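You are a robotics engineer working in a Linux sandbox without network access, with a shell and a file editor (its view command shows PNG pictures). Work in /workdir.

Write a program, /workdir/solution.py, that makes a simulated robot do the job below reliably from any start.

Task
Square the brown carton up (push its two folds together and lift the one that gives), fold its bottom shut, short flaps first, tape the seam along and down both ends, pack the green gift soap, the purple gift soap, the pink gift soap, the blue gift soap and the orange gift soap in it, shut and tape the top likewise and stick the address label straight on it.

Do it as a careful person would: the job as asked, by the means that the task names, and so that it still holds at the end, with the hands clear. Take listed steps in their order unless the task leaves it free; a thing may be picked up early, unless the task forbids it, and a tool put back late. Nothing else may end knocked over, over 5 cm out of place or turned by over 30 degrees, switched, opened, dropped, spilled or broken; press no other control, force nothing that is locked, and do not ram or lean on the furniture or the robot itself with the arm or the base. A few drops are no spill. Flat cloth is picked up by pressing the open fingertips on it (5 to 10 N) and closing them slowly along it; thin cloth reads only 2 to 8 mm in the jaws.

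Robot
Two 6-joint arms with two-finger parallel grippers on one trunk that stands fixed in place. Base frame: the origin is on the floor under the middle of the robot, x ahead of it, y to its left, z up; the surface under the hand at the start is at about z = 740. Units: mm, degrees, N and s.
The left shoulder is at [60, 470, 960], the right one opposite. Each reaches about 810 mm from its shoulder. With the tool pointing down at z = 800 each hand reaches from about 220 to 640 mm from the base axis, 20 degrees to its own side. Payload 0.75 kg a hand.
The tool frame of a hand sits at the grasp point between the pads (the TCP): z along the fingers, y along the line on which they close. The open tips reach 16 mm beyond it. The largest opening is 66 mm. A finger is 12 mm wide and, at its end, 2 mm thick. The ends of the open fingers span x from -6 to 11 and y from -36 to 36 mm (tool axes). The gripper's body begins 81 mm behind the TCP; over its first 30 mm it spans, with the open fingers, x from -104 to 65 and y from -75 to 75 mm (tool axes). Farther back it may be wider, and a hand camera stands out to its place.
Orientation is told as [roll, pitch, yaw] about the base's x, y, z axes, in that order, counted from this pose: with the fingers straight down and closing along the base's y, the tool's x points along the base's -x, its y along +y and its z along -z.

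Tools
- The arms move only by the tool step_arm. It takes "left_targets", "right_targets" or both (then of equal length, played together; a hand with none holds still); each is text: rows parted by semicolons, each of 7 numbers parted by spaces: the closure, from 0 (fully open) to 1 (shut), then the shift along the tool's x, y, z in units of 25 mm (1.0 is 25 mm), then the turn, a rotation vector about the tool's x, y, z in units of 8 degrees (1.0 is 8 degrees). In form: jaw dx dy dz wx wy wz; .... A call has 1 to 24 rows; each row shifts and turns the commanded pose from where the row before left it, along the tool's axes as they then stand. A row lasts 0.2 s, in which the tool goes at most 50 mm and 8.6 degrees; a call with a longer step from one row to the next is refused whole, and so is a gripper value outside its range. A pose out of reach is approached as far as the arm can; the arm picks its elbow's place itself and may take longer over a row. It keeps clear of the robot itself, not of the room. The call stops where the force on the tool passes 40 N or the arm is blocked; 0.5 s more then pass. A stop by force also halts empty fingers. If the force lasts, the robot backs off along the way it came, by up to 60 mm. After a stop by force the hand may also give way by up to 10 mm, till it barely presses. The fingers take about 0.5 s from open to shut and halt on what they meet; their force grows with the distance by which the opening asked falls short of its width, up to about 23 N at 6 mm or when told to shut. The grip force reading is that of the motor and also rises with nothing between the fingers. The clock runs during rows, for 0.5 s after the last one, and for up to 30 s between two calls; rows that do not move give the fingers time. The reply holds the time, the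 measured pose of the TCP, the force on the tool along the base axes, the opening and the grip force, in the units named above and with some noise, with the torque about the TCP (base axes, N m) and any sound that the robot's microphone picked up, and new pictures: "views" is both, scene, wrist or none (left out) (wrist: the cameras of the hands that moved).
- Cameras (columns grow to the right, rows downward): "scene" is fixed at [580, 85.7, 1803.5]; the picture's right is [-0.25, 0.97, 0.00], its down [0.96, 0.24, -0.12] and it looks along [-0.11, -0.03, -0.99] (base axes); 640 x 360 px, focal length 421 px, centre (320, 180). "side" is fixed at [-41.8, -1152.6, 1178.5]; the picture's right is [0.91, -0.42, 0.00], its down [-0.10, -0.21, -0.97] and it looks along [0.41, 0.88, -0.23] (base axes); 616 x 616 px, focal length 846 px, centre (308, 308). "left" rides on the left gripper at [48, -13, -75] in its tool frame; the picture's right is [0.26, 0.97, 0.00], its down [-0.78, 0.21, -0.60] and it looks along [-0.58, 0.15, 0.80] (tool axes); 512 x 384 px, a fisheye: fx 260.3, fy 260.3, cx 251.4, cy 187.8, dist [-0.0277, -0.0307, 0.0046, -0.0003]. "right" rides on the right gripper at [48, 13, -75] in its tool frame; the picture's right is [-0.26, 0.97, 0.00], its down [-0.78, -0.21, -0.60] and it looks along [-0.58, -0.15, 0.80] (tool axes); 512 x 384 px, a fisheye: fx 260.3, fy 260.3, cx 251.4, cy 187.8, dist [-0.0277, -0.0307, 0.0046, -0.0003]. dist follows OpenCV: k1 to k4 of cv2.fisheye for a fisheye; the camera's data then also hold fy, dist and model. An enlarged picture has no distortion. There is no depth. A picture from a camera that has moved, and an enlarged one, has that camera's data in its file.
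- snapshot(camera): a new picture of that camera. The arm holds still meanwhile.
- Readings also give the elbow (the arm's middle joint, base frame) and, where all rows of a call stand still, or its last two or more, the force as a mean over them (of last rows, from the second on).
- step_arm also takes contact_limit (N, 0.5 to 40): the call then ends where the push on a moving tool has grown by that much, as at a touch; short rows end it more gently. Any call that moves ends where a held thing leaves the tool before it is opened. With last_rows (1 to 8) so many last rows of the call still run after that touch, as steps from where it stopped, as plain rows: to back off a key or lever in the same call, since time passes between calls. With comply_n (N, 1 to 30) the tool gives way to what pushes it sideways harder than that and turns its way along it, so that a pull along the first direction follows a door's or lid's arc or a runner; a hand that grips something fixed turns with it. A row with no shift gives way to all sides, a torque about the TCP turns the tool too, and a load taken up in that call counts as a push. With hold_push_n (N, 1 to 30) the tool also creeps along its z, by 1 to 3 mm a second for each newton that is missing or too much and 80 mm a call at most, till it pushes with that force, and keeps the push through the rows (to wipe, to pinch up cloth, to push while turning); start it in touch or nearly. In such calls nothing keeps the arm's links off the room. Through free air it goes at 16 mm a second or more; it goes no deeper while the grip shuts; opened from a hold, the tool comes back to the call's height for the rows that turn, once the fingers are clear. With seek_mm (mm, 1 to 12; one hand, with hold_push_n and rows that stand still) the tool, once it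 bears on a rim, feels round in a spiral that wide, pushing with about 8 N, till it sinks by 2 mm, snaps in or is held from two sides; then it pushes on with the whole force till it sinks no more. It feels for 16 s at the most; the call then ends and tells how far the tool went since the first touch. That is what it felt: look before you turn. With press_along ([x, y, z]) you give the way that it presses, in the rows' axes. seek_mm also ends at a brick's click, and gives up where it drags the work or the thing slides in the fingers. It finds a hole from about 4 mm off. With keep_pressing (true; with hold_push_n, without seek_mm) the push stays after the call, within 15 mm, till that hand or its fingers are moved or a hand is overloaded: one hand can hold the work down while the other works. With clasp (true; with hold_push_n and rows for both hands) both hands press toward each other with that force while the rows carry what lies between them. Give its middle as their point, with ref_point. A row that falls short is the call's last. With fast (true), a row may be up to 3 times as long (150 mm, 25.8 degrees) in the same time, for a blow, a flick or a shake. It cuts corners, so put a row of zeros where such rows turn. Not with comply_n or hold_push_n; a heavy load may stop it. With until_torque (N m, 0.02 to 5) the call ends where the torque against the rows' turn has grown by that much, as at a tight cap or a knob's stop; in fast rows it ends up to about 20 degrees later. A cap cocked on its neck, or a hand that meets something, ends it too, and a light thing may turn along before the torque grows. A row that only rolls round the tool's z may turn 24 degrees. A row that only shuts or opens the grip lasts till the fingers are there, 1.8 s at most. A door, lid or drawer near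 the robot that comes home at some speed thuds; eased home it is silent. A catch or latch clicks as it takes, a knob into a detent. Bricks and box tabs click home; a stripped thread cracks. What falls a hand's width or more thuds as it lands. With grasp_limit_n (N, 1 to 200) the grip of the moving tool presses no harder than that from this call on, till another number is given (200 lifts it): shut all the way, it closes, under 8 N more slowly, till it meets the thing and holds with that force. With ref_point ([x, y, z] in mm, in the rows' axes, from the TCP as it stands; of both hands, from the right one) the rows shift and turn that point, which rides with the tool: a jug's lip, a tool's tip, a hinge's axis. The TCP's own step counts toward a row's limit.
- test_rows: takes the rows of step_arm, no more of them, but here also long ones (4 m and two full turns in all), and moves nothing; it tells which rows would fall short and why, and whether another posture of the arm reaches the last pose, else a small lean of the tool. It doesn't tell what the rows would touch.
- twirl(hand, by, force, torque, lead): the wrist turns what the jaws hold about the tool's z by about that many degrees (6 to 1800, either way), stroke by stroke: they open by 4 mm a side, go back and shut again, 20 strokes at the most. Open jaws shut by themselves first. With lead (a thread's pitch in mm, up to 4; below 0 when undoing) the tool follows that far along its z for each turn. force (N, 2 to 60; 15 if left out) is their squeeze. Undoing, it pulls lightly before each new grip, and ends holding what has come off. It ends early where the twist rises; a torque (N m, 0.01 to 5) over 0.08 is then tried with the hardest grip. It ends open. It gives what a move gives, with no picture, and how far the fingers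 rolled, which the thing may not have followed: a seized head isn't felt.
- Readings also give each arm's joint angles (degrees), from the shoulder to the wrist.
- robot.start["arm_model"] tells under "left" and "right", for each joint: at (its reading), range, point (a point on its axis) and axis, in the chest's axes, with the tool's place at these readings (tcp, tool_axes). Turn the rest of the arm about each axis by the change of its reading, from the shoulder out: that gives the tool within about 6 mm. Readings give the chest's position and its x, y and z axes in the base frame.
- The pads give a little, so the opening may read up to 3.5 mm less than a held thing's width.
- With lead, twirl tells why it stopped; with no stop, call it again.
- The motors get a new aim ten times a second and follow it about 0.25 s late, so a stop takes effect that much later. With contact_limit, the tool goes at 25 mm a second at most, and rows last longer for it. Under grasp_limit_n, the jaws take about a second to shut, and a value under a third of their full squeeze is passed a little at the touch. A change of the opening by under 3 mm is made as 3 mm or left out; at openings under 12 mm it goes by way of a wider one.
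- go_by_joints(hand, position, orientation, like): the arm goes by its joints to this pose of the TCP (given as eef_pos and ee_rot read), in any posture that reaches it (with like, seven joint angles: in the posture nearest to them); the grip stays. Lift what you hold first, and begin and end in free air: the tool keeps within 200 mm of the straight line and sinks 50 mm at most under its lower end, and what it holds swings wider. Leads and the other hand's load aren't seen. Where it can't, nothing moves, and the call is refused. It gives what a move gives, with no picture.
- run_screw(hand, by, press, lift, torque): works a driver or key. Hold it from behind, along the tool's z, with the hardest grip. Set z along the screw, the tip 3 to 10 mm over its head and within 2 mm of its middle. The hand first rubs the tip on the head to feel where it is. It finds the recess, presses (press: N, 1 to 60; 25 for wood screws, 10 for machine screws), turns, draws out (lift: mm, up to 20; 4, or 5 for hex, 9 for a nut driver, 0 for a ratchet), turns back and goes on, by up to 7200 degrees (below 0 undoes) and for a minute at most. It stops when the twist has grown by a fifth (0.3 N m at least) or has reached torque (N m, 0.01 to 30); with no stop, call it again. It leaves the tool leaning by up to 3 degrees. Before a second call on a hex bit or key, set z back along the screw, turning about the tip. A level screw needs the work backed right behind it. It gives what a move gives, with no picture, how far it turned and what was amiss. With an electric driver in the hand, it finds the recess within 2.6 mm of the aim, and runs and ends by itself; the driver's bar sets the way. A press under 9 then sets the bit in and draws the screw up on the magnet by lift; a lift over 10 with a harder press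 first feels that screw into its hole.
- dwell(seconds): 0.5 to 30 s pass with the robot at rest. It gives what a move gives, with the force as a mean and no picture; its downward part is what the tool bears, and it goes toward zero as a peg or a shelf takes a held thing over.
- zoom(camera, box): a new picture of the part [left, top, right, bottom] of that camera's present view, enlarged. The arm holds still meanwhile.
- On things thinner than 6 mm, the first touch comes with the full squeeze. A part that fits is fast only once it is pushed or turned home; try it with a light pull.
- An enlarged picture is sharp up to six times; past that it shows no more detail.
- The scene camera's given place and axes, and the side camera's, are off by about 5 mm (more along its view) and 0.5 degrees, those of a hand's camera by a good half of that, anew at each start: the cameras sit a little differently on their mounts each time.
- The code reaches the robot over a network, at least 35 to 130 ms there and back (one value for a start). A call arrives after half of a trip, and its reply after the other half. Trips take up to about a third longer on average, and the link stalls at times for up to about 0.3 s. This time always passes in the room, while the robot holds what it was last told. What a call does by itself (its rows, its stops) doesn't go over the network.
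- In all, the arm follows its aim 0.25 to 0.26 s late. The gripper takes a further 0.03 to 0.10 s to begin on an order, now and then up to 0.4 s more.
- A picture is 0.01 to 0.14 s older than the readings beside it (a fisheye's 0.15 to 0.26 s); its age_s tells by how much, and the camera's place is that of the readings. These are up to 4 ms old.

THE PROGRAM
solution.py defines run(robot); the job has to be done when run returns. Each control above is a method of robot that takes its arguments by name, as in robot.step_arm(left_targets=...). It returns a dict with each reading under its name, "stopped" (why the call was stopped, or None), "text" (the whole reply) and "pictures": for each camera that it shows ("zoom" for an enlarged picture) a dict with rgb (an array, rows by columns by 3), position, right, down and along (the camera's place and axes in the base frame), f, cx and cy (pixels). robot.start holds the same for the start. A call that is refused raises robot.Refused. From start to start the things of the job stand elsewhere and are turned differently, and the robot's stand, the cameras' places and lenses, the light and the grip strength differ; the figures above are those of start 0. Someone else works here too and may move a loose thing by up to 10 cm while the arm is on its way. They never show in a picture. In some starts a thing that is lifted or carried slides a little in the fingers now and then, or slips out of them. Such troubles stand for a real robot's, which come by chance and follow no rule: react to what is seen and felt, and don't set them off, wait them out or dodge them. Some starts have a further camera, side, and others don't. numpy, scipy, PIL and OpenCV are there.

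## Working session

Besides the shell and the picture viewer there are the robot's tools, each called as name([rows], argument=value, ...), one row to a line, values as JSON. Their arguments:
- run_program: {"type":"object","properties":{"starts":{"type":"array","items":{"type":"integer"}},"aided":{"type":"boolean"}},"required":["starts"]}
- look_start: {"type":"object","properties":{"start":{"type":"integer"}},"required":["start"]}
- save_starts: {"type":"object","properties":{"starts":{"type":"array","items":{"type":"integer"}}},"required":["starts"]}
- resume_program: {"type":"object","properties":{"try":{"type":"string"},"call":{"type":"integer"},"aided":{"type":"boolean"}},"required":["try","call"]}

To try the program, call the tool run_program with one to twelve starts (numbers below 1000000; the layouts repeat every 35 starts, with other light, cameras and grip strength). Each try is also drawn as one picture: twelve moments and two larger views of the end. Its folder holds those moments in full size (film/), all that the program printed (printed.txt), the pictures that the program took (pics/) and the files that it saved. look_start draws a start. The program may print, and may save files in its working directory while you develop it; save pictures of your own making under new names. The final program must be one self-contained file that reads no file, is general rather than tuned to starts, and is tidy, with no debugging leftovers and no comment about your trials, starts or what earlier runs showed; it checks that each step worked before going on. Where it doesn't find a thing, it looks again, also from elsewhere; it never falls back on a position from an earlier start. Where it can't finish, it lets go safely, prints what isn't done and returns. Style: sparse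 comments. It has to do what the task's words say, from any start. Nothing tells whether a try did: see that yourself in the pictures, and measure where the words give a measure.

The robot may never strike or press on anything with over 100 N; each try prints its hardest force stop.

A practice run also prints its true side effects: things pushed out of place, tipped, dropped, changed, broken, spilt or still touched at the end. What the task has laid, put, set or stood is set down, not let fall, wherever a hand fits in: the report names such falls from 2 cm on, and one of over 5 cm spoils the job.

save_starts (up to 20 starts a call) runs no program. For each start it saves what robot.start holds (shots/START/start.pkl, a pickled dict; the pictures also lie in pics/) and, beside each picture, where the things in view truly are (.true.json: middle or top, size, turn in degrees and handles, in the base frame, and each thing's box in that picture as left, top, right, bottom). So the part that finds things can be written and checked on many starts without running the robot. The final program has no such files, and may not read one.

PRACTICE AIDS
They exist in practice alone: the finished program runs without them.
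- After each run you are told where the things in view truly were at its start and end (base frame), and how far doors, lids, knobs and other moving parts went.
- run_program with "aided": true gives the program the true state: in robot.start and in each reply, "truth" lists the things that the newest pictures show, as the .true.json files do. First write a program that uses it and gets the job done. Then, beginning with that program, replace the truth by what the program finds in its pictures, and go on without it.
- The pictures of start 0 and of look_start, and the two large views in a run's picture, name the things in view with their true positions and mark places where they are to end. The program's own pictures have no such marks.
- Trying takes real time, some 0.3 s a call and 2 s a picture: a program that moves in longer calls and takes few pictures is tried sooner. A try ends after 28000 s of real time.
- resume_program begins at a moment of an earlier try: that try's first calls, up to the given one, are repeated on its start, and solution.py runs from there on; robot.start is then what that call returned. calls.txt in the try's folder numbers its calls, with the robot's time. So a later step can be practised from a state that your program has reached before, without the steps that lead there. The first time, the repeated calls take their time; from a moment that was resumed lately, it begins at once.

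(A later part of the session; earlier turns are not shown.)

run_program(starts=[64])

```text
start 64: the program ran to its end; ended at 31 s after 26 calls; force stops 0; side effects: none; picture: runs/112_start64/film.png
truly, at the start (base frame, mm): brown carton middle [423.0, -14.0, 742.0], turned -90.0 degrees; green gift soap middle [287.0, 333.0, 764.0], turned -88.0 degrees; brown carton inside top [384.0, -14.0, 818.0], turned -90.0 degrees; purple gift soap middle [285.0, 223.0, 764.0], turned -95.0 degrees; pink gift soap middle [372.0, 331.0, 764.0], turned -93.0 degrees; blue gift soap middle [370.0, 221.0, 764.0], turned -86.0 degrees; orange gift soap middle [456.0, 275.0, 764.0], turned -89.0 degrees; address label middle [318.0, -480.0, 824.0], turned -91.0 degrees; brown carton front bottom flap middle [339.0, -14.0, 742.0], turned to 0.0 degrees (shut 90.0, open 0.0); brown carton left bottom flap middle [343.0, 21.0, 748.0], turned to 0.0 degrees (shut 90.0, open 0.0); brown carton back bottom flap middle [340.0, -164.0, 751.0], turned to 0.0 degrees (shut 90.0, open 0.0); brown carton left wall middle [423.0, 21.0, 748.0], turned to 2.0 degrees (shut 90.0, open 0.0); brown carton back wall middle [424.0, -164.0, 751.0], turned to 178.0 degrees (shut 90.0, open 0.0); brown carton left top flap middle [503.0, 21.0, 748.0], turned to 0.0 degrees (shut 90.0, open 0.0); brown carton front top flap middle [507.0, -14.0, 742.0], turned to 0.0 degrees (shut 90.0, open 0.0); brown carton back top flap middle [507.0, -164.0, 751.0], turned to 0.0 degrees (shut 90.0, open 0.0)
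truly, at the end (base frame, mm): brown carton middle [423.0, -14.0, 742.0], turned -90.0 degrees; green gift soap middle [287.0, 333.0, 764.0], turned -88.0 degrees; brown carton inside top [384.0, -14.0, 818.0], turned -90.0 degrees; purple gift soap middle [285.0, 223.0, 764.0], turned -95.0 degrees; pink gift soap middle [372.0, 331.0, 764.0], turned -93.0 degrees; blue gift soap middle [370.0, 221.0, 764.0], turned -86.0 degrees; orange gift soap middle [456.0, 275.0, 764.0], turned -89.0 degrees; address label middle [318.0, -480.0, 824.0], turned -91.0 degrees; label feeder middle [344.0, -480.0, 786.0], turned -91.0 degrees; red tape gun middle [409.0, -356.0, 778.0], turned -1.0 degrees; tape board middle [399.0, -416.0, 744.0], turned -91.0 degrees; brown carton right wall middle [424.0, -199.0, 744.0], turned to 2.0 degrees (shut 90.0, open 0.0); brown carton right bottom flap middle [344.0, -199.0, 744.0], turned to -0.0 degrees (shut 90.0, open 0.0); brown carton back wall middle [424.0, -164.0, 751.0], turned to 178.0 degrees (shut 90.0, open 0.0); brown carton back bottom flap middle [340.0, -164.0, 751.0], turned to 0.0 degrees (shut 90.0, open 0.0); brown carton back top flap middle [507.0, -164.0, 751.0], turned to 0.0 degrees (shut 90.0, open 0.0)
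truly, parts that move: brown carton front bottom flap turns from 90 (shut) to 0 (open) degrees: 0 at the start, 0 to 0 on the way, 0 at the end; brown carton left bottom flap turns from 90 (shut) to 0 (open) degrees: 0 at the start, 0 to 0 on the way, 0 at the end; brown carton back bottom flap turns from 90 (shut) to 0 (open) degrees: 0 at the start, 0 to 0 on the way, 0 at the end; brown carton left wall turns from 90 (shut) to 0 (open) degrees: 2 at the start, 2 to 2 on the way, 2 at the end; brown carton back wall turns from 90 (shut) to 0 (open) degrees: 178 at the start, 178 to 178 on the way, 178 at the end; brown carton left top flap turns from 90 (shut) to 0 (open) degrees: 0 at the start, 0 to 0 on the way, 0 at the end; brown carton front top flap turns from 90 (shut) to 0 (open) degrees: 0 at the start, 0 to 0 on the way, 0 at the end; brown carton back top flap turns from 90 (shut) to 0 (open) degrees: 0 at the start, 0 to 0 on the way, 0 at the end
```

```bash
cd /workdir && cat runs/112_start64/log.txt | cut -c1-230
```

```text
pin 0 47 limit 306.0 model 173 
pin -15 47 limit 310.0 model 175 
pin -30 47 limit 324.0 model 187 
pin -45 47 limit 328.0 model 183 
pin -60 47 limit None model None left hand would fall short: row 2, 3 (row 2: joint 6 at its end (1 is at the shoulder); short by 11.0 mm and 1.0 degrees; no clear posture reaches the last pose
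pin -15 42 limit 327.0 model 172 
pin -15 55 limit 302.0 model 173 
pin -30 55 limit 301.0 model 173 
pin -15 63 limit 294.0 model 173 
pin flipped limit None model None left hand would fall short: row 1, 3 (row 1: joint 6 at its end (1 is at the shoulder); short by 2.0 mm and 3.0 degrees; no clear posture reaches the last pose 
label 75 14 limit 252.0 model 170 
label 90 14 limit 227.0 model 162 
label 60 14 limit 283.0 model 190 
label 75 25 limit 251.0 model 169 
lay 35 14 limit None model None right hand would fall short: row 1, 2, 3 (row 1: joint 4 at its end (1 is at the shoulder); short by 48.0 mm and 6.0 degrees; no clear posture reaches the last 
lay 50 14 limit None model None right hand would fall short: row 3 (row 3: joint 4 at its end (1 is at the shoulder); short by 113.0 mm and 0.0 degrees; no clear posture reaches the last pose 
lay 65 14 limit None model None every row is in reach
lay 35 22 limit None model None right hand would fall short: row 1, 2, 3 (row 1: joint 4 at its end (1 is at the shoulder); short by 46.0 mm and 6.0 degrees; no clear posture reaches the last 
```

```bash
cd /workdir && wc -l f/*.py && cat mk3.sh && cat f/a_geo.py f/b_arm.py
```

```text
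  141 f/a_geo.py
  388 f/b_arm.py
  150 f/c_pic.py
  148 f/d_fit.py
  107 f/e_see.py
  413 f/g_job.py
  270 f/h_job.py
   14 f/i_run.py
 1631 total
#!/bin/bash
# mk3.sh 'args of drive'
cd /workdir; cat f/*.py dev/over.py dev/log.py $2 > solution.py; printf "\ndef run(robot): drive(robot,$1)\n" >> solution.py; python3 -m py_compile solution.py
"""Square up a flat carton, shut and tape its bottom, pack five soaps, shut and tape its top, label it.

Units are mm, degrees, N and s. Places are those that the scene camera sees; each arm is tied to them
by showing that camera its fingertips.
"""
from contextlib import suppress
from itertools import product, zip_longest
from typing import NamedTuple

import cv2
import numpy as np
from scipy.optimize import least_squares, linear_sum_assignment
from scipy.spatial.transform import Rotation


class Trouble(Exception):
    """A step did not go as planned."""


# ---------------------------------------------------------------------------------------- geometry

def vec(*values):
    return np.array(values, float)


ZERO, UP = vec(0, 0, 0), vec(0, 0, 1)
TABLE = 740
FINGERS_DOWN = np.diag([-1.0, 1.0, -1.0])
norm = np.linalg.norm


def sin(angle):
    return np.sin(np.radians(angle))


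def cos(angle):
    return np.cos(np.radians(angle))


def tan(angle):
    return np.tan(np.radians(angle))


def atan(y, x):
    return np.degrees(np.arctan2(y, x))


def acos(value):
    return np.degrees(np.arccos(np.clip(value, -1, 1)))


def wrap(angle, period=360):
    return (angle + period / 2) % period - period / 2


def unit(vector):
    return vector / norm(vector)


def bearing(vector):
    return atan(vector[1], vector[0])


def heading(angle):
    return vec(cos(angle), sin(angle), 0)


def level(point, z):
    return vec(point[0], point[1], z)


def rot_y(angle):
    c, s = cos(angle), sin(angle)
    return np.array([[c, 0, s], [0, 1, 0], [-s, 0, c]])


def rot_z(angle):
    c, s = cos(angle), sin(angle)
    return np.array([[c, -s, 0], [s, c, 0], [0, 0, 1]])


def turn(axis, angle=1):
    return Rotation.from_rotvec(np.radians(axis * angle)).as_matrix()


def turn_between(first, second):
    return np.degrees(Rotation.from_matrix(first.T @ second).as_rotvec())


def aim(azimuth, dip, roll=0):
    """Tool axes with the fingers pointing toward `azimuth` and `dip` degrees below level."""
    return rot_z(azimuth) @ rot_y(90 + dip) @ rot_z(roll)


def frame(fingers, closing):
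    z = unit(fingers)
    y = unit(closing - z * (closing @ z))
    return np.column_stack([np.cross(y, z), y, z])


class Thing(NamedTuple):
    """Something that lies level, and the bearing of its length."""
    middle: np.ndarray
    angle: float

    def at(self, along, across, up=0):
        return self.middle + rot_z(self.angle) @ vec(along, across, up)

    def carrying(self, pose, goal):
        """Where a pose gets to that rides along as the thing is moved to `goal`."""
        twist = rot_z(wrap(goal.angle - self.angle, 180))
        return pose._replace(at=goal.middle + twist @ (pose.at - self.middle), rot=twist @ pose.rot)

    def ahead(self, points):
        return (points - self.middle) @ heading(self.angle)


class To(NamedTuple):
    """A waypoint of a hand's working point; what is None stays as it is."""
    at: np.ndarray = None
    rot: np.ndarray = None
    jaw: float = None
    push: np.ndarray = None

    def by(self, shift):
        return self._replace(at=self.at + shift)

    def pushing(self, force):
        return self._replace(push=force)

    def shut(self, jaw=1):
        return self._replace(jaw=jaw)

    def then(self, way):
        return To(*(old if new is None else new for old, new in zip(self, way)))

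    def toward(self, end, part):
        return To(self.at + (end.at - self.at) * part, self.rot @ turn(turn_between(self.rot, end.rot), part),
                  end.jaw, self.push + (end.push - self.push) * part)


# -------------------------------------------------------------------------------------------- arms

JOINT_RANGE = np.array([[-175, 175], [-104, 70], [2, 178], [-175, 175], [-105, 126], [-175, 175]], float)
STIFFNESS = vec(77, 477, 409, 18, 67, 19)           # N m / rad
SAG = vec(0, .11, .1, .6, .35, 0)                   # degrees / N m
STICTION = vec(.13, .29, .2, .18, .24, .13)         # degrees
STICTION_LOADED = vec(0, .055, .045, 0, 0, 0)       # degrees / N m
UPPER_ARM, FOREARM, HAND = vec(60, 0, 300), 300, 199.7
REACH = 558                                         # shoulder to wrist; farther out the joints bind
TIP = vec(0, 0, 16)
HAND_OUTLINE = np.array([(x, side * y, z) for side in (-1, 1) for x, y, z in (
    (0, 36, 16), (25, 75, -73), (-25, 75, -73), (25, 75, -98), (-25, 75, -98), (65, 25, -70),
    (-110, 25, -96), (-110, 25, -138), (45, 35, -200), (-45, 35, -200))], float)
CLUTTER_TOP = 850


class Row(NamedTuple):
    """Joint angles that are wanted, and those that must be ordered to get them from soft joints."""
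    wanted: np.ndarray
    ordered: np.ndarray
    jaw: float
    push: np.ndarray
    slack: np.ndarray


def margin(q):
    return np.minimum(q - JOINT_RANGE[:, 0], JOINT_RANGE[:, 1] - q).min()


class Arm:
    def __init__(self, rig, name):
        self.rig, self.name = rig, name
        self.side = 1 if name == "right" else -1
        self.shoulder = vec(60, -470 * self.side, 960)
        self.zero = np.zeros(6)     # how far the joints truly stand from their readings
        self.bias = np.zeros(6)
        self.busy = False
        self.empty()
        self.read(rig.robot.start)
        self.rest(0)

    def empty(self):
        self.tip, self.load, self.held = TIP, 0, np.zeros((0, 3))

    def pose(self, q):
        tcp, rot, _ = self.forward(q)
        return To(tcp + rot @ self.tip, rot, self.row.jaw, self.row.push)

    @property
    def at(self):
        return self.pose(self.q).at

    @property
    def rot(self):
        return self.pose(self.q).rot

    @property
    def goal(self):
        return self.pose(self.row.wanted)

    @property
    def lag(self):
        return self.goal.at - self.at

    def read(self, reply):
        rot = Rotation.from_euler("xyz", reply[self.name + "_ee_rot"], True).as_matrix() @ FINGERS_DOWN
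        self.gap = reply[self.name + "_finger_gap"]
        self.q = np.delete(vec(*reply[self.name + "_joint angles"]), 2)
        for q in self.inverse(To(reply[self.name + "_eef_pos"] + rot @ self.tip, rot)):
            finer = wrap(q + self.zero)
            if abs(finer[4]) > 8 and np.abs(finer - self.q).max() < 5:
                self.q = finer

    def rest(self, jaw):
        self.row, self.synced = Row(self.q, self.q, jaw, ZERO, np.zeros(6)), False

    def forward(self, q):
        """The TCP, the tool's axes, and a point and an axis for each joint."""
        s, q = self.side, q + self.zero
        waist = rot_z(s * q[0])
        forearm = waist @ rot_y(q[1] + q[2])
        rolled = forearm @ rot_z(s * q[3])
        rot = rolled @ rot_y(q[4]) @ rot_z(s * q[5])
        shoulder = self.shoulder
        elbow = shoulder + waist @ rot_y(q[1]) @ UPPER_ARM
        wrist = elbow + FOREARM * forearm[:, 2]
        points = np.array([shoulder, shoulder, elbow, wrist, wrist, wrist])
        axes = np.array([s * UP, waist[:, 1], waist[:, 1], s * forearm[:, 2], rolled[:, 1], s * rot[:, 2]])
        return wrist + HAND * rot[:, 2], rot, (points, axes)

    def wrist(self, pose):
        return pose.at - pose.rot @ (self.tip + HAND * UP) - self.shoulder

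    def eased(self, pose):
        """The pose, with the hand leant back about its working point as far as the arm's reach asks."""
        wrist, point = self.wrist(pose), pose.at - self.shoulder
        if norm(wrist) <= REACH:
            return pose
        hand, distance = norm(point - wrist), norm(point)
        lean = (acos(unit(point - wrist) @ unit(point))
                - acos((hand ** 2 + distance ** 2 - REACH ** 2) / (2 * hand * distance)))
        return pose._replace(rot=turn(unit(np.cross(wrist, point)), -min(lean, 35)) @ pose.rot)

    def inverse(self, pose):
        """The joint angles for a pose, with the wrist bent either way."""
        wrist, upper, crank = self.wrist(pose), norm(UPPER_ARM), atan(UPPER_ARM[0], UPPER_ARM[2])
        span = norm(wrist)
        if span > upper + FOREARM - 1:
            return []
        waist = bearing(wrist)
        lean = acos(wrist[2] / span) - acos((upper ** 2 + span ** 2 - FOREARM ** 2) / (2 * upper * span))
        bend = acos((span ** 2 - upper ** 2 - FOREARM ** 2) / (2 * upper * FOREARM))
        w = (rot_z(waist) @ rot_y(lean + bend)).T @ pose.rot
        return [wrap(vec(self.side * waist, lean - crank, bend + crank, self.side * atan(s * w[1, 2], s * w[0, 2]),
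                         s * acos(w[2, 2]), self.side * atan(s * w[2, 1], -s * w[2, 0])) - self.zero) for s in (1, -1)]

    def track(self, poses, q):
        """Joint angles along poses, going on from q without regard to the joints' ranges."""
        path = []
        for pose in poses:
            steps = [wrap(other - q) for other in self.inverse(self.eased(pose))]
            if not steps:
                raise Trouble(f"the {self.name} hand cannot reach {pose.at.round()}")
            q = q + min(steps, key=lambda step: np.abs(step).max())
            path.append(q)

    def postures(self, poses):
        """For each way to bend the wrist: its least margin along poses, and its angles at the first."""
        poses = [pose.pushing(ZERO) for pose in poses]
        fine = poses[:1] + [a.toward(b, t) for a, b in zip(poses, poses[1:]) for t in (.25, .5, .75, 1)]
        if any(not self.inverse(self.eased(pose)) for pose in fine):
            return []
        paths = [self.track(fine, q) for q in self.inverse(self.eased(poses[0]))]
        return [(min(min(margin(q), 2 * abs(q[4])) for q in path), path[0]) for path in paths]

    def jacobian(self, q):
        tcp, rot, (points, axes) = self.forward(q)
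        return np.cross(axes, tcp + rot @ self.tip - points).T / 1000

    def gravity(self, q):
        tcp, rot, (points, axes) = self.forward(q)
        shoulder, elbow, wrist = points[1:4]
        masses = ((1, .8, shoulder + .8 * (elbow - shoulder)), (2, 1.1, (elbow + wrist) / 2),
                  (5, 1.1, wrist + 90 * rot[:, 2]), (5, self.load, tcp + 60 * rot[:, 2]))
        return sum(9.81e-3 * kg * np.cross(centre - points, axes)[:, 2] * (np.arange(6) <= last)
                   for last, kg, centre in masses)

    def rows(self, steps):
        """Turn (angles, jaw, push) steps into rows that make up for sag, friction and the push."""
        last, rows = self.row, []
        for q, jaw, push in steps:
            if margin(q) < 0 or np.abs(q - last.wanted).max() > 60:
                raise Trouble(f"the {self.name} wrist cannot turn that way")
            slack, weight = np.clip(last.slack + (q - last.wanted) / .04, -1, 1), self.gravity(q)
            ordered = (q + self.bias - SAG * weight + (STICTION + STICTION_LOADED * np.abs(weight)) * slack
                       + np.degrees(self.jacobian(q).T @ push / STIFFNESS))
            count = self.count(last.ordered, ordered, 48, 8.4)
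            rows += [Row(q, part, jaw, push, slack) for part in np.linspace(last.ordered, ordered, count + 1)[1:]]
            last = rows[-1]
        return rows

    def count(self, first, last, shift, angle):
        """How many rows a move by the joints needs to keep each within a shift and a turn."""
        parts = 1 + int(np.abs(last - first).max() / 10)
        poses = [self.forward(q - self.zero) for q in np.linspace(first, last, parts + 1)]
        return 1 + int(parts * max(max(norm(b[0] - a[0]) / shift, norm(turn_between(a[1], b[1])) / angle)
                                   for a, b in zip(poses, poses[1:])))

    def spell(self, rows):
        poses = [self.forward(row.ordered - self.zero) for row in [self.row] + rows]
        return ";".join(" ".join(f"{value:.5f}" for value in (
            row.jaw, *a[1].T @ (b[0] - a[0]) / 25, *turn_between(a[1], b[1]) / 8))
            for row, a, b in zip(rows, poses, poses[1:]))

    def sweep(self, postures, speed=220):
        steps, last = [], self.row.wanted
        for q in postures:
            count = max(self.count(last, q, speed * .2, 7.8), int(np.abs(q - last).max() / 14) + 1)
            steps += [(part, self.row.jaw, ZERO) for part in np.linspace(last, q, count + 1)[1:]]
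            last = q
        return steps

    def jump(self, wanted, ordered):
        tcp, rot, _ = self.forward(ordered - self.zero)
        self.rig.call("go_by_joints", hand=self.name, position=tcp.tolist(),
                      orientation=Rotation.from_matrix(rot @ FINGERS_DOWN).as_euler("xyz", True).tolist(),
                      like=np.insert(ordered, 2, 0).tolist())
        self.row, self.synced = self.row._replace(wanted=wanted, ordered=ordered), True

    def sync(self):
        """After a stop the robot's aim is only roughly known, and rows count from it."""
        if not self.synced:
            self.jump(self.row.wanted, self.row.ordered)

    def outline(self, q):
        tcp, rot, _ = self.forward(q)
        return tcp + np.vstack([HAND_OUTLINE, self.held]) @ rot.T

    def is_free(self, q):
        points = self.outline(q)
        other = self.rig.left if self is self.rig.right else self.rig.right
        elbow, wrist = other.forward(other.q)[2][0][2:4]
        links = np.vstack([np.linspace(elbow, wrist, 5), other.outline(other.q)])
        return (points[:, 2] > self.rig.floor(points)).all() and norm(points[:, None] - links, axis=2).min() > 55

    def route(self, goal):
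        """Postures that lead to `goal`, raised at the shoulder just enough to pass over everything."""
        for lifts in sorted(product(range(0, 73, 8), repeat=2), key=lambda pair: sum(pair) + max(pair) / 2):
            vias = [np.maximum(q - vec(0, lift, 0, 0, 0, 0), np.minimum(q, JOINT_RANGE[:, 0] + 25))
                    for q, lift in zip((self.row.wanted, goal), lifts)]
            if all(map(self.is_free, vias)) and all(map(self.is_free, np.linspace(*vias, 30))):
                return vias + [goal]
        raise Trouble(f"the {self.name} arm has no free way")

    def glide(self, postures):
        """Go through postures by the joints. Rows cannot pass a straight wrist, so that is jumped over."""
        self.bias, pending, last = np.zeros(6), [], self.row.wanted
        self.sync()
        for q in postures:
            if last[4] * q[4] < 0:
                before, after = (last + (q - last) * np.clip((abs(last[4]) + d) / abs(q - last)[4], 0, 1)
                                 for d in (-14, 14))
                self.rig.play({self: self.sweep(pending + [before])})
                self.jump(after, after)
                pending = []
            pending.append(q)
            last = q
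        self.rig.play({self: self.sweep(pending)})

    def posture(self, *poses):
        """The joint angles for the first pose that serve the later ones best."""
        choices = [(least, q) for least, q in self.postures(poses) if least > 0]
        if not choices:
            raise Trouble(f"the {self.name} hand cannot reach {poses[0].at.round()} and on")
        return max(choices, key=lambda c: min(c[0], 25) - np.abs(c[1] - self.q).max() / 50 + 4 * (c[1][4] > 0))[1]

    def travel(self, *poses):
        if poses[0].jaw is not None:
            self.row = self.row._replace(jaw=poses[0].jaw)
        self.glide(self.route(self.posture(*poses)))

    def approach(self, start, *later, back=UP * 70):
        self.travel(start.by(back), start, *later)
        self.go(start)

    def move(self, *way, **options):
        self.rig.move({self: way}, **options)

    def shift(self, *shifts, **options):
        start = self.goal.at
        self.move(*(To(start + total, push=ZERO) for total in np.cumsum(shifts, axis=0)), **options)

    def go(self, *way, **options):
        self.move(*way, **options)
        self.rig.trim(self)

    def grip(self, jaw, rows=3, **options):
        self.rig.play({self: [(self.row.wanted, jaw, self.row.push)] * rows}, **options)

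    def lower(self, goal):
        """Go down in short moves, so that what is in the way is noticed before it is pressed hard."""
        start = self.goal
        for part in np.linspace(0, 1, int(norm(goal.at - start.at) / 8) + 2)[1:]:
            self.move(start.toward(start.then(goal), part), speed=25)
            if self.lag[2] < -4.5:
                raise Trouble(f"something is in the {self.name} hand's way")

    def feel(self, reach, way=-UP):
        """Creep along `way` until the hand stays behind, and give the point where it rests."""
        start, lag = self.goal.at, max(self.lag @ way, 0)
        for depth in np.arange(3, reach + 3, 3):
            self.move(To(start + way * depth), speed=15)
            if self.lag @ way > lag + 2.5:
                return self.at
        raise Trouble(f"the {self.name} hand felt nothing")

    def let_go(self):
        """Set down what is still held, and draw back."""
        with suppress(Trouble):
            if self.load and self.gap > 1:
                self.feel(self.at[2] - TABLE)
        self.empty()
        self.busy = False
        with suppress(Trouble):
            if self.gap > 1:
                self.grip(max(.75 - self.gap / 66, 0), grasp_limit_n=200)
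            if self.at[2] < 1000:
                self.shift(-40 * self.rot[:, 2], UP * 80)


class Rig:
    """Both arms, and the room that they have to keep clear of."""

    def __init__(self, robot):
        self.robot, self.sounds = robot, []
        self.left, self.right = self.arms = Arm(self, "left"), Arm(self, "right")
        self.card, self.carton = Thing(vec(540, 0, TABLE), 0), None

    def floor(self, points):
        """How high a travelling hand must stay over these places."""
        floor = np.clip(TABLE + 1.6 * (self.card.ahead(points) + 40), CLUTTER_TOP, 1040)
        if self.carton is not None:
            floor = np.maximum(floor, self.carton.roof(points))
        return floor

    def call(self, tool, **options):
        try:
            reply = getattr(self.robot, tool)(**options)
        except self.robot.Refused as refusal:
            raise Trouble(f"{tool} was refused: {refusal}") from None
        for line in reply["text"].splitlines():
            if line.startswith("heard:"):
                self.sounds += line[6:].replace(",", " ").split()
        for arm in self.arms if "left_eef_pos" in reply else ():
            arm.read(reply)
            if reply["stopped"]:
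                arm.rest(arm.row.jaw)
            if arm.name + " hand out of reach" in reply["text"]:
                arm.synced = False
        if reply["stopped"]:
            raise Trouble(reply["stopped"])
        return reply

    def play(self, paths, **options):
        paths = {arm: arm.rows(steps) for arm, steps in paths.items()}
        count = max(map(len, paths.values()))
        for first in range(0, count, 24):
            targets = {}
            for arm, rows in paths.items():
                rows = (rows + rows[-1:] * count)[first:min(first + 24, count)]
                targets[arm.name + "_targets"], arm.row = arm.spell(rows), rows[-1]
            self.call("step_arm", views="none", **targets, **options)

    def move(self, ways, speed=100, spin=38, **options):
        """Take the hands through their waypoints on straight lines, in step with each other."""
        now, poses = {arm: arm.goal for arm in ways}, {arm: [] for arm in ways}
        for stage in zip_longest(*ways.values(), fillvalue=To()):
            legs = {arm: (now[arm], now[arm].then(way)) for arm, way in zip(ways, stage)}
            count = int(np.ceil(max(max(5 * norm(b.at - a.at) / speed, 5 * norm(turn_between(a.rot, b.rot)) / spin,
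                                        norm(b.push - a.push) / 3, 1) for a, b in legs.values())))
            for arm, (start, end) in legs.items():
                poses[arm] += [start.toward(end, (i + 1) / count) for i in range(count)]
                now[arm] = end
        self.play({arm: [(q, pose.jaw, pose.push) for q, pose in zip(arm.track(path, arm.row.wanted), path)]
                   for arm, path in poses.items()}, **options)

    def trim(self, *arms):
        """Work off what is left of the hands' lag in free air."""
        for _ in range(2):
            arms = [arm for arm in arms if norm(arm.lag) > 1]
            for arm in arms:
                error, slack = arm.row.wanted - arm.q, arm.row.slack
                off = np.abs(error) > .05
                arm.bias = np.clip(arm.bias + .7 * error * off * (np.abs(slack) > .99), -.35, .35)
                arm.row = arm.row._replace(slack=np.where(off, np.sign(error), slack))
            if arms:
                self.move({arm: [To()] * 2 for arm in arms})

    def follow(self, ways, tolerance=5, tries=3, most=12):
        """Like move, against a resistance: the push grows with the lag, up to `most` each way."""
        for stage in zip(*ways.values()):
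            for _ in range(tries):
                steps = {}
                for arm, way in zip(ways, stage):
                    jacobian = arm.jacobian(arm.q)
                    give, axes = np.linalg.eigh(1000 * (jacobian / STIFFNESS) @ jacobian.T)
                    push = axes.T @ arm.row.push + .7 * np.minimum(1 / give, 1.2) * (axes.T @ arm.lag)
                    steps[arm] = [way.pushing(axes @ np.clip(push, -most, most))]
                self.move(steps, speed=60)
                if all(norm(arm.lag) < tolerance for arm in ways):
                    break

    def wait(self, seconds):
        self.call("dwell", seconds=seconds)

    def tuck(self, *arms):
        """Fold arms away, out of the scene camera's sight and each other's way."""
        routes = {}
        for arm in arms or [arm for arm in self.arms if not arm.busy]:
            goal = np.r_[-50, -45, 122, arm.row.wanted[3:]]
            if np.abs(goal - arm.row.wanted).max() > 1:
                arm.sync()
                arm.bias, routes[arm] = np.zeros(6), arm.sweep(arm.route(goal), speed=235)
        if routes:
            self.play(routes)
```

```bash
cd /workdir && cat f/g_job.py
```

```text
# ----------------------------------------------------------------------------------------- the job

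TRIES = 4


class Job:
    def __init__(self, robot):
        self.rig = Rig(robot)
        self.eye = Eye(self.rig)
        self.left, self.right = self.rig.arms
        self.carton = None

    def steps(self):
        return [("find the things", self.survey), ("square the carton", self.square),
                ("stand it bottom up", self.stand_up), ("fold the bottom's short flaps", self.fold_short_flaps),
                ("fold the bottom's long flaps", self.fold_long_flaps), ("tape the bottom", self.tape),
                ("turn the carton over", self.turn_over), ("move it to the soaps", lambda: self.drag(self.packing_place, 90)),
                ("spread its flaps", self.splay),
                *((f"pack the {colour} soap", lambda colour=colour: self.pack(colour)) for colour in WRAPPERS),
                ("move it back", lambda: self.drag(self.taping_place, self.taping_angle)), ("fold the top", self.fold_top),
                ("tape the top", self.tape), ("stick the label on", self.stick_label)]

    def attempt(self, step):
        """After trouble: let go, see how the carton has been left, and try again."""
        for failures in range(TRIES):
            try:
                if failures and self.carton:
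                    self.look(*self.possible_states(), corner=12, flaps=28)
                return step()
            except Trouble:
                for arm in self.rig.arms:
                    arm.let_go()
                if failures == TRIES - 1:
                    raise

    def possible_states(self):
        box = self.carton
        if box.stance == LYING:
            return [box, *(Carton(LYING, box.top, box.angle, corner) for corner in (2, 25, 50, 75, 95)),
                    Carton(ON_FLAPS, self.taping_place, self.taping_angle)]
        rolled = [Carton(stance, self.turning_place, 90) for stance in (ON_END, STANDING) if stance != box.stance]
        return [box, *rolled, *(box.folded(short, short, long, long) for short, long in (
            (0, 0), (45, -15), (90, 0), (85, 52), (90, 90)))]

    def look(self, *expected, **freedom):
        """Find the carton in one of the expected states; `freedom` tells how far its folds may differ."""
        def fits(edges):
            for guess in expected:
                for start, shift, swing in ((guess, 20, 10), (guess.fitted(edges, 130, 35)[0], 8, 4)):
                    carton, score = start.fitted(edges, shift, swing, **freedom)
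                    yield score * np.interp(norm(carton.top - guess.top), (15, 45), (1, .82)), carton

        def finder(picture):
            score, carton = max(fits(Edges(picture, expected[0].middle)), key=lambda fit: fit[0])
            return carton if score > .2 else None

        expected = expected or [self.carton]
        self.rig.carton = expected[0]
        self.rig.tuck()
        self.carton = self.rig.carton = self.eye.find("the carton", finder, expected[0].middle, 480)
        return self.carton

    def survey(self):
        for arm in self.rig.arms:
            drawn_in = arm.q + vec(0, -12, 12, 0, 0, 0)
            arm.jump(drawn_in, drawn_in)
        self.rig.tuck()
        self.eye.survey()
        self.label = self.find_label(vec(390, -420, LABEL_TOP), 200)
        self.soaps = self.find_soaps()
        self.right_bound = self.label.at(80, 198)[1]
        self.left_bound = min(soap.at(a, b)[1] for soap in self.soaps.values() for a in (-39, 39) for b in (-25, 25))
        self.look(Carton(LYING, (420, (self.right_bound + self.left_bound) / 2 + 60), 0, 2))
        self.edge, self.rig.card = find_bounds(self.eye.overview(), self.carton)
        self.gun_home = self.find_gun()
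        ahead, beside_gun = max(self.edge + 102, 385), self.right_bound + 215
        before_card = np.clip(self.rig.card.middle[0] - 220, max(self.edge + 102, 366), ahead)
        self.taping_place = vec(before_card, max(self.right_bound + 137, -105), TABLE)
        self.taping_angle = bearing(self.taping_place - self.right.shoulder)
        self.turning_place = vec(ahead, max(beside_gun, min(35, self.left_bound - 205)), TABLE)
        self.packing_place = vec(ahead, min(max(beside_gun, 35), self.left_bound - 98), TABLE)

    def find_label(self, near, span, angle=0):
        return self.eye.find("the label", lambda picture: find_label(picture, near, span, angle), near, 2 * span + 120)

    def find_gun(self):
        near = self.label.at(50, 120, -40)
        return self.eye.find("the tape gun", lambda picture: find_gun(picture, near), near, 380)

    def find_soaps(self):
        """All the soaps, by the colours of their wrappers."""
        def finder(picture):
            soaps = find_soaps(picture, near, 310)
            return len(soaps) == len(WRAPPERS) and (soaps, picture)

        near = vec(490, 350, SOAP_TOP)
        soaps, picture = self.eye.find("one of the soaps", finder, near, 620)
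        likenesses = np.array([likeness(picture, soap) for soap in soaps])
        if likenesses.max(axis=1).min() < .1:
            picture = self.eye.from_hand(np.mean([soap.middle for soap in soaps], axis=0))
            likenesses += [likeness(picture, soap) for soap in soaps]
        _, order = linear_sum_assignment(-likenesses.T)
        return {colour: soaps[index] for colour, index in zip(WRAPPERS, order)}

    # ------------------------------------------------------------------------------------ squaring

    def square(self):
        if self.carton.corner > 72:
            return
        for _ in range(3):
            flat, goal = self.carton, self.squaring_place()
            if flat.corner > 20 or max(norm(flat.at(u, 0, 0) - goal.at(u, 0, 0)) for u in (-260, 110)) < 7:
                break
            self.slide(flat, goal)
            self.look(goal)
        self.pin()
        flat = self.look()
        self.lift_fold(flat)
        if self.look(Carton(LYING, flat.top, flat.angle, 88), flat, corner=20).corner < 72:
            raise Trouble("the carton is not square")

    def squaring_place(self):
        """Clear of the robot's deck, the card, the tape board and, if there is room, the soaps."""
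        card, y = self.rig.card, np.clip(self.left_bound - 160, self.right_bound + 284, self.right_bound + 300)
        choices = [Carton(LYING, (x, y), angle, 2) for angle in (0, card.angle / 2, card.angle)
                   for x in np.arange(max(452, self.edge + 140), 420, -3)]
        return min(choices, key=lambda flat: 2 * max(card.ahead(flat.corners).max() + 5, 0)
                   + max(max(326, self.edge + 16) - flat.at(-22, -121, 0)[0], 0))

    def slide(self, flat, goal):
        """Move the flat carton with a fingertip of each hand pressed on it."""
        def pose(arm, part):
            along = 85 if arm is self.left else -225
            at = flat.at(along, across, 12) * (1 - part) + goal.at(along, across, 12) * part
            return To(at, aim(bearing(at - arm.shoulder), 77), 1)

        across, parts = np.clip(390 - flat.top[0], -35, 35), np.linspace(0, 1, 6)
        for arm in self.rig.arms:
            arm.approach(pose(arm, 0).by(UP * 12), pose(arm, 1), back=UP * 100)
        self.rig.move({arm: [pose(arm, 0).pushing(-6 * UP)] for arm in self.rig.arms}, speed=20)
        self.rig.move({arm: [pose(arm, part) for part in parts[1:]] for arm in self.rig.arms}, speed=40)
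        for _ in range(2):
            self.rig.move({arm: [To(arm.goal.at + level(pose(arm, 1).at - arm.at, 0)), To()] for arm in self.rig.arms})
        self.rig.move({arm: [To(arm.at + UP * 8, push=ZERO), To(arm.at + UP * 110)] for arm in self.rig.arms}, speed=70)

    def pin(self):
        """Hold the lowest wall down by the narrow ledge of its flap that the flap above leaves bare."""
        flat, arm = self.carton, self.left

        def pose(across, up):
            return To(flat.at(-22, across, up), aim(flat.angle - 10, 47, 90), 1)

        arm.approach(pose(-100, 22), pose(-125, 3), back=UP * 100)
        height = arm.feel(24)[2] - TABLE - 4
        arm.move(pose(-100, height + 14), pose(-125, height + 14), speed=40)
        arm.go(pose(-125, height), speed=20)
        arm.move(pose(-112, height), speed=15)
        arm.move(pose(-113, height - 5).pushing(-10 * UP), To(), speed=15)
        arm.busy = True
        if arm.at[2] > TABLE + height - 2:
            raise Trouble("the finger missed the ledge")

    def lift_fold(self, flat):
        """Hook a finger under the far fold and take it over, well past upright, as it springs back."""
        arm = self.right
        arm.tip = vec(0, -33, 16)

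        def pose(along, up, dip=60):
            return To(flat.at(along, -91, up), frame(aim(flat.angle + 88, dip)[:, 2], UP), 0)

        def over(angle):
            radius, dip = np.interp(angle, (90, 110), (146, 138)), np.interp(angle, (90, 135), (60, 46))
            return pose(-110 - radius * cos(angle), 2 + radius * sin(angle), dip)

        arm.approach(pose(-266, 12), over(90), over(140), back=UP * 120)
        height = arm.feel(21)[2] - TABLE + 2
        arm.go(pose(-266, height + 4), pose(-266, height), speed=15)
        arm.move(pose(-255, height), To(push=3 * flat.u), speed=15)
        arm.move(*map(over, np.arange(5, 91, 8.5)), speed=35)
        arm.move(*map(over, np.arange(98, 139, 8)), speed=50)
        self.rig.wait(12)
        arm.move(*(over(angle).pushing(ZERO) for angle in np.arange(128, 75, -10)), speed=70)
        arm.shift(UP * 70 - flat.u * 20)
        self.left.shift(UP * 25 - flat.n * 4, UP * 80 - flat.n * 30)
        arm.empty()
        self.left.busy = False

    def stand_up(self):
        """Take the lying carton by its upper flap and stand it at the taping place, bottom up."""
        tube, arm = self.carton, self.left
        if tube.stance != LYING:
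            return
        goal = Carton(ON_FLAPS, self.taping_place, self.taping_angle)
        arm.tip = ZERO
        grip = To(level(tube.middle, TABLE + 152) + tube.u * 55 - tube.n * 98, aim(tube.angle - 22, 0, 90), 0)
        carried = [tube.tumbled(tube.middle + (goal.top - tube.middle) * t ** 2,
                                rot_z((goal.angle - tube.angle) * t ** 2) @ turn(tube.u, 90 * t), 24)(grip).shut()
                   for t in np.linspace(0, 1, 13)]
        back = -grip.rot[:, 2]
        arm.approach(grip.by(back * 50 + UP * 26), grip, *carried, back=UP * 60)
        arm.go(grip.by(back * 28 + UP * 22), grip.by(back * 12 + UP * 4), grip, speed=50)
        arm.grip(1, rows=5)
        if not 1 < arm.gap < 8:
            raise Trouble("the flap is not in the jaws")
        arm.load = .09
        arm.go(*carried)
        arm.move(carried[-1].by(-UP * 24), speed=20)
        arm.empty()
        arm.grip(.4)
        arm.shift(UP * 75)
        self.look(goal, corner=12, flaps=6)

    # ------------------------------------------------------------------------- folding the bottom

    def fold_short_flaps(self):
        """Both at once, so that the light carton stays put, and far past level, as they spring back."""
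        box = self.carton
        across = max(20, (norm((box.top - self.right.shoulder)[:2]) - 500) / 3)

        def pose(arm, angle, off=3):
            inward, length = arm.side * box.u, np.interp(angle, (40, 100, 150), (52, 44, 40))
            at = box.at(-arm.side * 111, across, -6) + flap_point(inward, angle, length, off)
            if arm is self.right:
                slant = tan(15) * box.n + tan(np.interp(angle, (0, 80, 150), (3, 8, 0))) * inward
            else:
                slant = tan(10) * box.n + tan(np.interp(angle, (0, 90, 150), (25, 20, 2))) * inward
            return To(at, frame(slant - UP, box.u), 1)

        angles = np.linspace(0, 150, 11)
        for arm in self.rig.arms:
            arm.approach(pose(arm, 0, 30), pose(arm, 60), pose(arm, 150), back=UP * 55 - box.u * arm.side * 20)
        self.rig.follow({arm: [pose(arm, angle) for angle in angles] for arm in self.rig.arms})
        self.rig.wait(6)
        self.rig.move({arm: [pose(arm, angle).pushing(ZERO) for angle in (140, 120, 100, 80, 60)]
                       + [pose(arm, 60).by(UP * 80 - box.u * arm.side * 15)] for arm in self.rig.arms})
        if self.look(box.folded(90, 90, 0, 0), corner=6, flaps=(40, 40, 8, 8)).flaps[:2].min() < 62:
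            raise Trouble("a short flap stands up")

    def on_long_flap(self, arm, angle, along=20, off=3):
        box, length = self.carton, np.interp(angle, (30, 85), (58, 48))
        at = box.at(along, -arm.side * SHORT, -2) + flap_point(arm.side * box.n, angle, length, off)
        return To(at, aim(box.angle + (30 if arm is self.right else 225), 38), 1)

    def fold_long_flaps(self):
        box, pose = self.carton, self.on_long_flap
        for arm in self.rig.arms:
            arm.approach(pose(arm, 0, off=25), pose(arm, 85), back=UP * 70 - arm.side * (box.n + box.u) * 20)
        self.rig.follow({arm: [pose(arm, angle) for angle in np.linspace(-5, 85, 9)[1:]] for arm in self.rig.arms})
        self.leave_long_flaps()

    def leave_long_flaps(self):
        """After a while, so that they take a set."""
        box, pose = self.carton, self.on_long_flap
        self.rig.wait(5)
        self.rig.move({arm: [pose(arm, angle).pushing(ZERO) for angle in (80, 60, 40)]
                       + [pose(arm, 40).by(UP * 55 - arm.side * (box.n + box.u) * 25)] for arm in self.rig.arms})
        if self.look(box.folded(85, 85, 52, 52), flaps=(0, 0, 25, 25)).flaps[2:].min() < 35:
            raise Trouble("a long flap stands up")

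    def brace(self):
        """Where the left hand holds the shut carton, beside the seam."""
        return To(self.carton.at(10, 58, 0), aim(self.carton.angle + 215, 48), 1)

    # -------------------------------------------------------------------------------------- taping

    def tape(self):
        """What one strip has left bare gets another strip over it."""
        ends = set()
        for _ in range(3):
            gun = self.find_gun()
            self.hold_shut()
            try:
                self.take_gun(gun)
                self.run_tape(ends)
            finally:
                self.put_gun()
            box = self.look(self.carton.folded(90, 90, 90, 90))
            if len(ends) == 2 and taped_part(self.eye.close_up(box.top, 300), box) > .93:
                return
        raise Trouble("the tape does not cover the seam and its ends")

    def hold_shut(self):
        box, arm = self.carton, self.left

        def pose(up):
            return To(box.at(92, 0, up), aim(box.angle - 90, 48), 0)

        arm.approach(pose(70), pose(0), back=UP * 20)
        self.rig.follow({arm: [pose(up) for up in (45, 30, 15, 5)]}, tries=2)
        arm.move(pose(0).pushing(-18 * UP))
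        arm.busy = True
        if arm.at[2] > box.top[2] + 14:
            raise Trouble("the flaps do not go down")

    def take_gun(self, gun):
        """A light grip lets the gun's head sink until its handle bears on the hand; then the grip tightens."""
        arm = self.right
        arm.tip = ZERO
        grip = To(gun.at(44, 0, -7), turn(heading(gun.angle), -6) @ aim(gun.angle, 72, 180), .4)
        arm.approach(grip.by(UP * 70), grip, back=UP * 70)
        seen = refined(self.eye.glance(arm), gun, HANDLE, 12, 3)
        if not seen:
            raise Trouble("the gun's handle is not under the hand")
        grip, gun = gun.carrying(grip, seen), seen
        arm.go(grip.by(UP * 43), speed=50)
        arm.lower(grip)
        self.rig.trim(arm)
        arm.grip(1, rows=8, grasp_limit_n=12)
        if not 15 < arm.gap < 27:
            raise Trouble("the gun's handle is not in the jaws")
        arm.load = .4
        arm.move(*(To(gun.at(226 - 182 * cos(angle), 0, 182 * sin(angle) - 7)) for angle in (12, 24, 36)), speed=60)
        arm.shift(UP * 15, speed=60)
        arm.grip(1, rows=5, grasp_limit_n=200)
        arm.shift(UP * 80)
        if not 15 < arm.gap < 27:
            raise Trouble("the gun slipped")
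        arm.tip, arm.busy = ROLLER, True

    def run_tape(self, ends):
        """Up one end, along the seam and down the other end; `ends` gathers those on which tape was heard to unroll.

        The roller has to lie flat, so the gun is brought into reach by turning it in the plane that it rolls on.
        It is kept off the upright, where the hand has no give.
        """
        box, arm, other, sounds = self.carton, self.right, self.left, self.rig.sounds
        u, n, far = box.u, box.n, norm((box.top - arm.shoulder)[:2]) - 500
        slant = np.clip(far / 4, 0, 23)

        def pose(at, tilt, push, lean, swing):
            down, back = -UP * cos(tilt) - u * sin(tilt), -u * cos(tilt) + UP * sin(tilt)
            rot = rot_z(swing) @ turn(u, -lean) @ np.column_stack([down, back, np.cross(down, back)])
            return To(at, rot @ GUN_IN_HAND.T, 1, push)

        def on_end(along, up, tilt, push=0, rock=0):
            across = 0 if along > 0 else -(up + 18) * tan(slant) * .7
            return pose(box.at(along, across, up), tilt, push * u, slant, rock)

        def on_top(along, up, tilt, push=0):
            return pose(box.at(along, 0, up), tilt, -push * UP, np.clip(far / 20, 1, 5), np.clip(far / 130, 0, .7) * tilt)

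        def bear(place, guess, way):
            """The measure for `place` at which the roller truly bears the push."""
            measure = guess
            for _ in range(3):
                arm.move(place(measure), To(), speed=25, spin=20)
                measure = np.clip(measure - arm.lag @ way, guess - 13, guess + 13)
            return measure

        def heard(sound, *way):
            sounds.clear()
            arm.move(*way, speed=20, spin=12)
            return sound in sounds

        def roll_on_end(side, tilt, first, last):
            for rock in (2, -3, 7):
                arm.move(*(on_end(side * 140, up, tilt, 0, side * rock) for up in (last, first)[rock == 2:]), speed=50)
                wall = bear(lambda along: on_end(along, first, tilt, -side * 4.5, side * rock), side * 120, u)
                if heard("rip", on_end(wall, last, tilt, -side * 4.5, side * rock)) or side in ends:
                    ends.add(side)
                    break
            return wall

        _, q = arm.postures([on_top(-160, 60, -20), on_end(-128, -40, -52), on_top(0, 15, 0), on_end(125, -55, 55)])[0]
        arm.glide([GUN_CARRY, q])
        arm.go(on_end(-150, -10, -35), on_end(-140, -42, -51))
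        wall = roll_on_end(-1, -51, -42, 2)
        arm.move(on_end(wall - 4, 12, -50, 2), on_end(-124, 28, -46), on_top(-112, 30, -36), on_top(-100, 24, -26),
                 speed=20, spin=12)
        top = bear(lambda up: on_top(-96, up, -24, 5), 11, UP)
        arm.move(on_top(-40, top, -20, 5), on_top(30, top, -18, 5), speed=30)
        other.move(To(push=ZERO), To(box.at(105, 20, 45)), To(jaw=1))
        brace = self.brace()
        other.glide([other.posture(brace.by(u * 40 + n * 12 + UP * 45), brace)])
        other.go(brace.by(UP * 20))
        other.move(brace.pushing(-18 * UP), speed=30)
        arm.move(on_top(30, 13, 0, 4), spin=20)
        top = bear(lambda up: on_top(30, up, 18, 5), 11, UP)
        arm.move(on_top(90, top, 26, 5), on_top(106, top, 30, 4), on_top(122, 16, 36), on_top(138, 14, 44), speed=25)
        wall = roll_on_end(1, 56, -14, -56)
        for tilt in (44, 39, 34):
            if heard("snap", on_end(wall, -56, tilt, -4)):
                break
        arm.shift(u * 30, speed=30)
        arm.shift(UP * 130)
        self.rig.move({other: [brace.by(UP * 40).pushing(ZERO), brace.by(UP * 130 + u * 60 + n * 40)],
                       arm: [on_top(0, 90, 0)]})
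        other.busy = False

    def put_gun(self):
        arm, home = self.right, self.gun_home
        if not (arm.busy and 15 < arm.gap < 27):
            return
        if self.left.busy:
            arm.shift(UP * 170)
            self.left.let_go()
        arm.tip = ZERO

        def pose(angle):
            return To(home.at(220 - 180 * cos(angle), 12, 182 * sin(angle) - 8), aim(home.angle, 72, 180))

        arm.glide([GUN_CARRY, arm.postures([pose(0).by(UP * 220), pose(0)])[0][1]])
        arm.go(pose(31).by(UP * 25))
        arm.move(pose(31), pose(27), speed=30)
        arm.grip(1, grasp_limit_n=9)
        arm.load = .2
        arm.move(*map(pose, (21, 14, 7, 0)), speed=30)
        arm.load = 0
        arm.grip(.45, rows=4, grasp_limit_n=200)
        arm.shift(UP * 30 - arm.rot[:, 2] * 60, UP * 80)
        arm.empty()
        arm.busy = False
```

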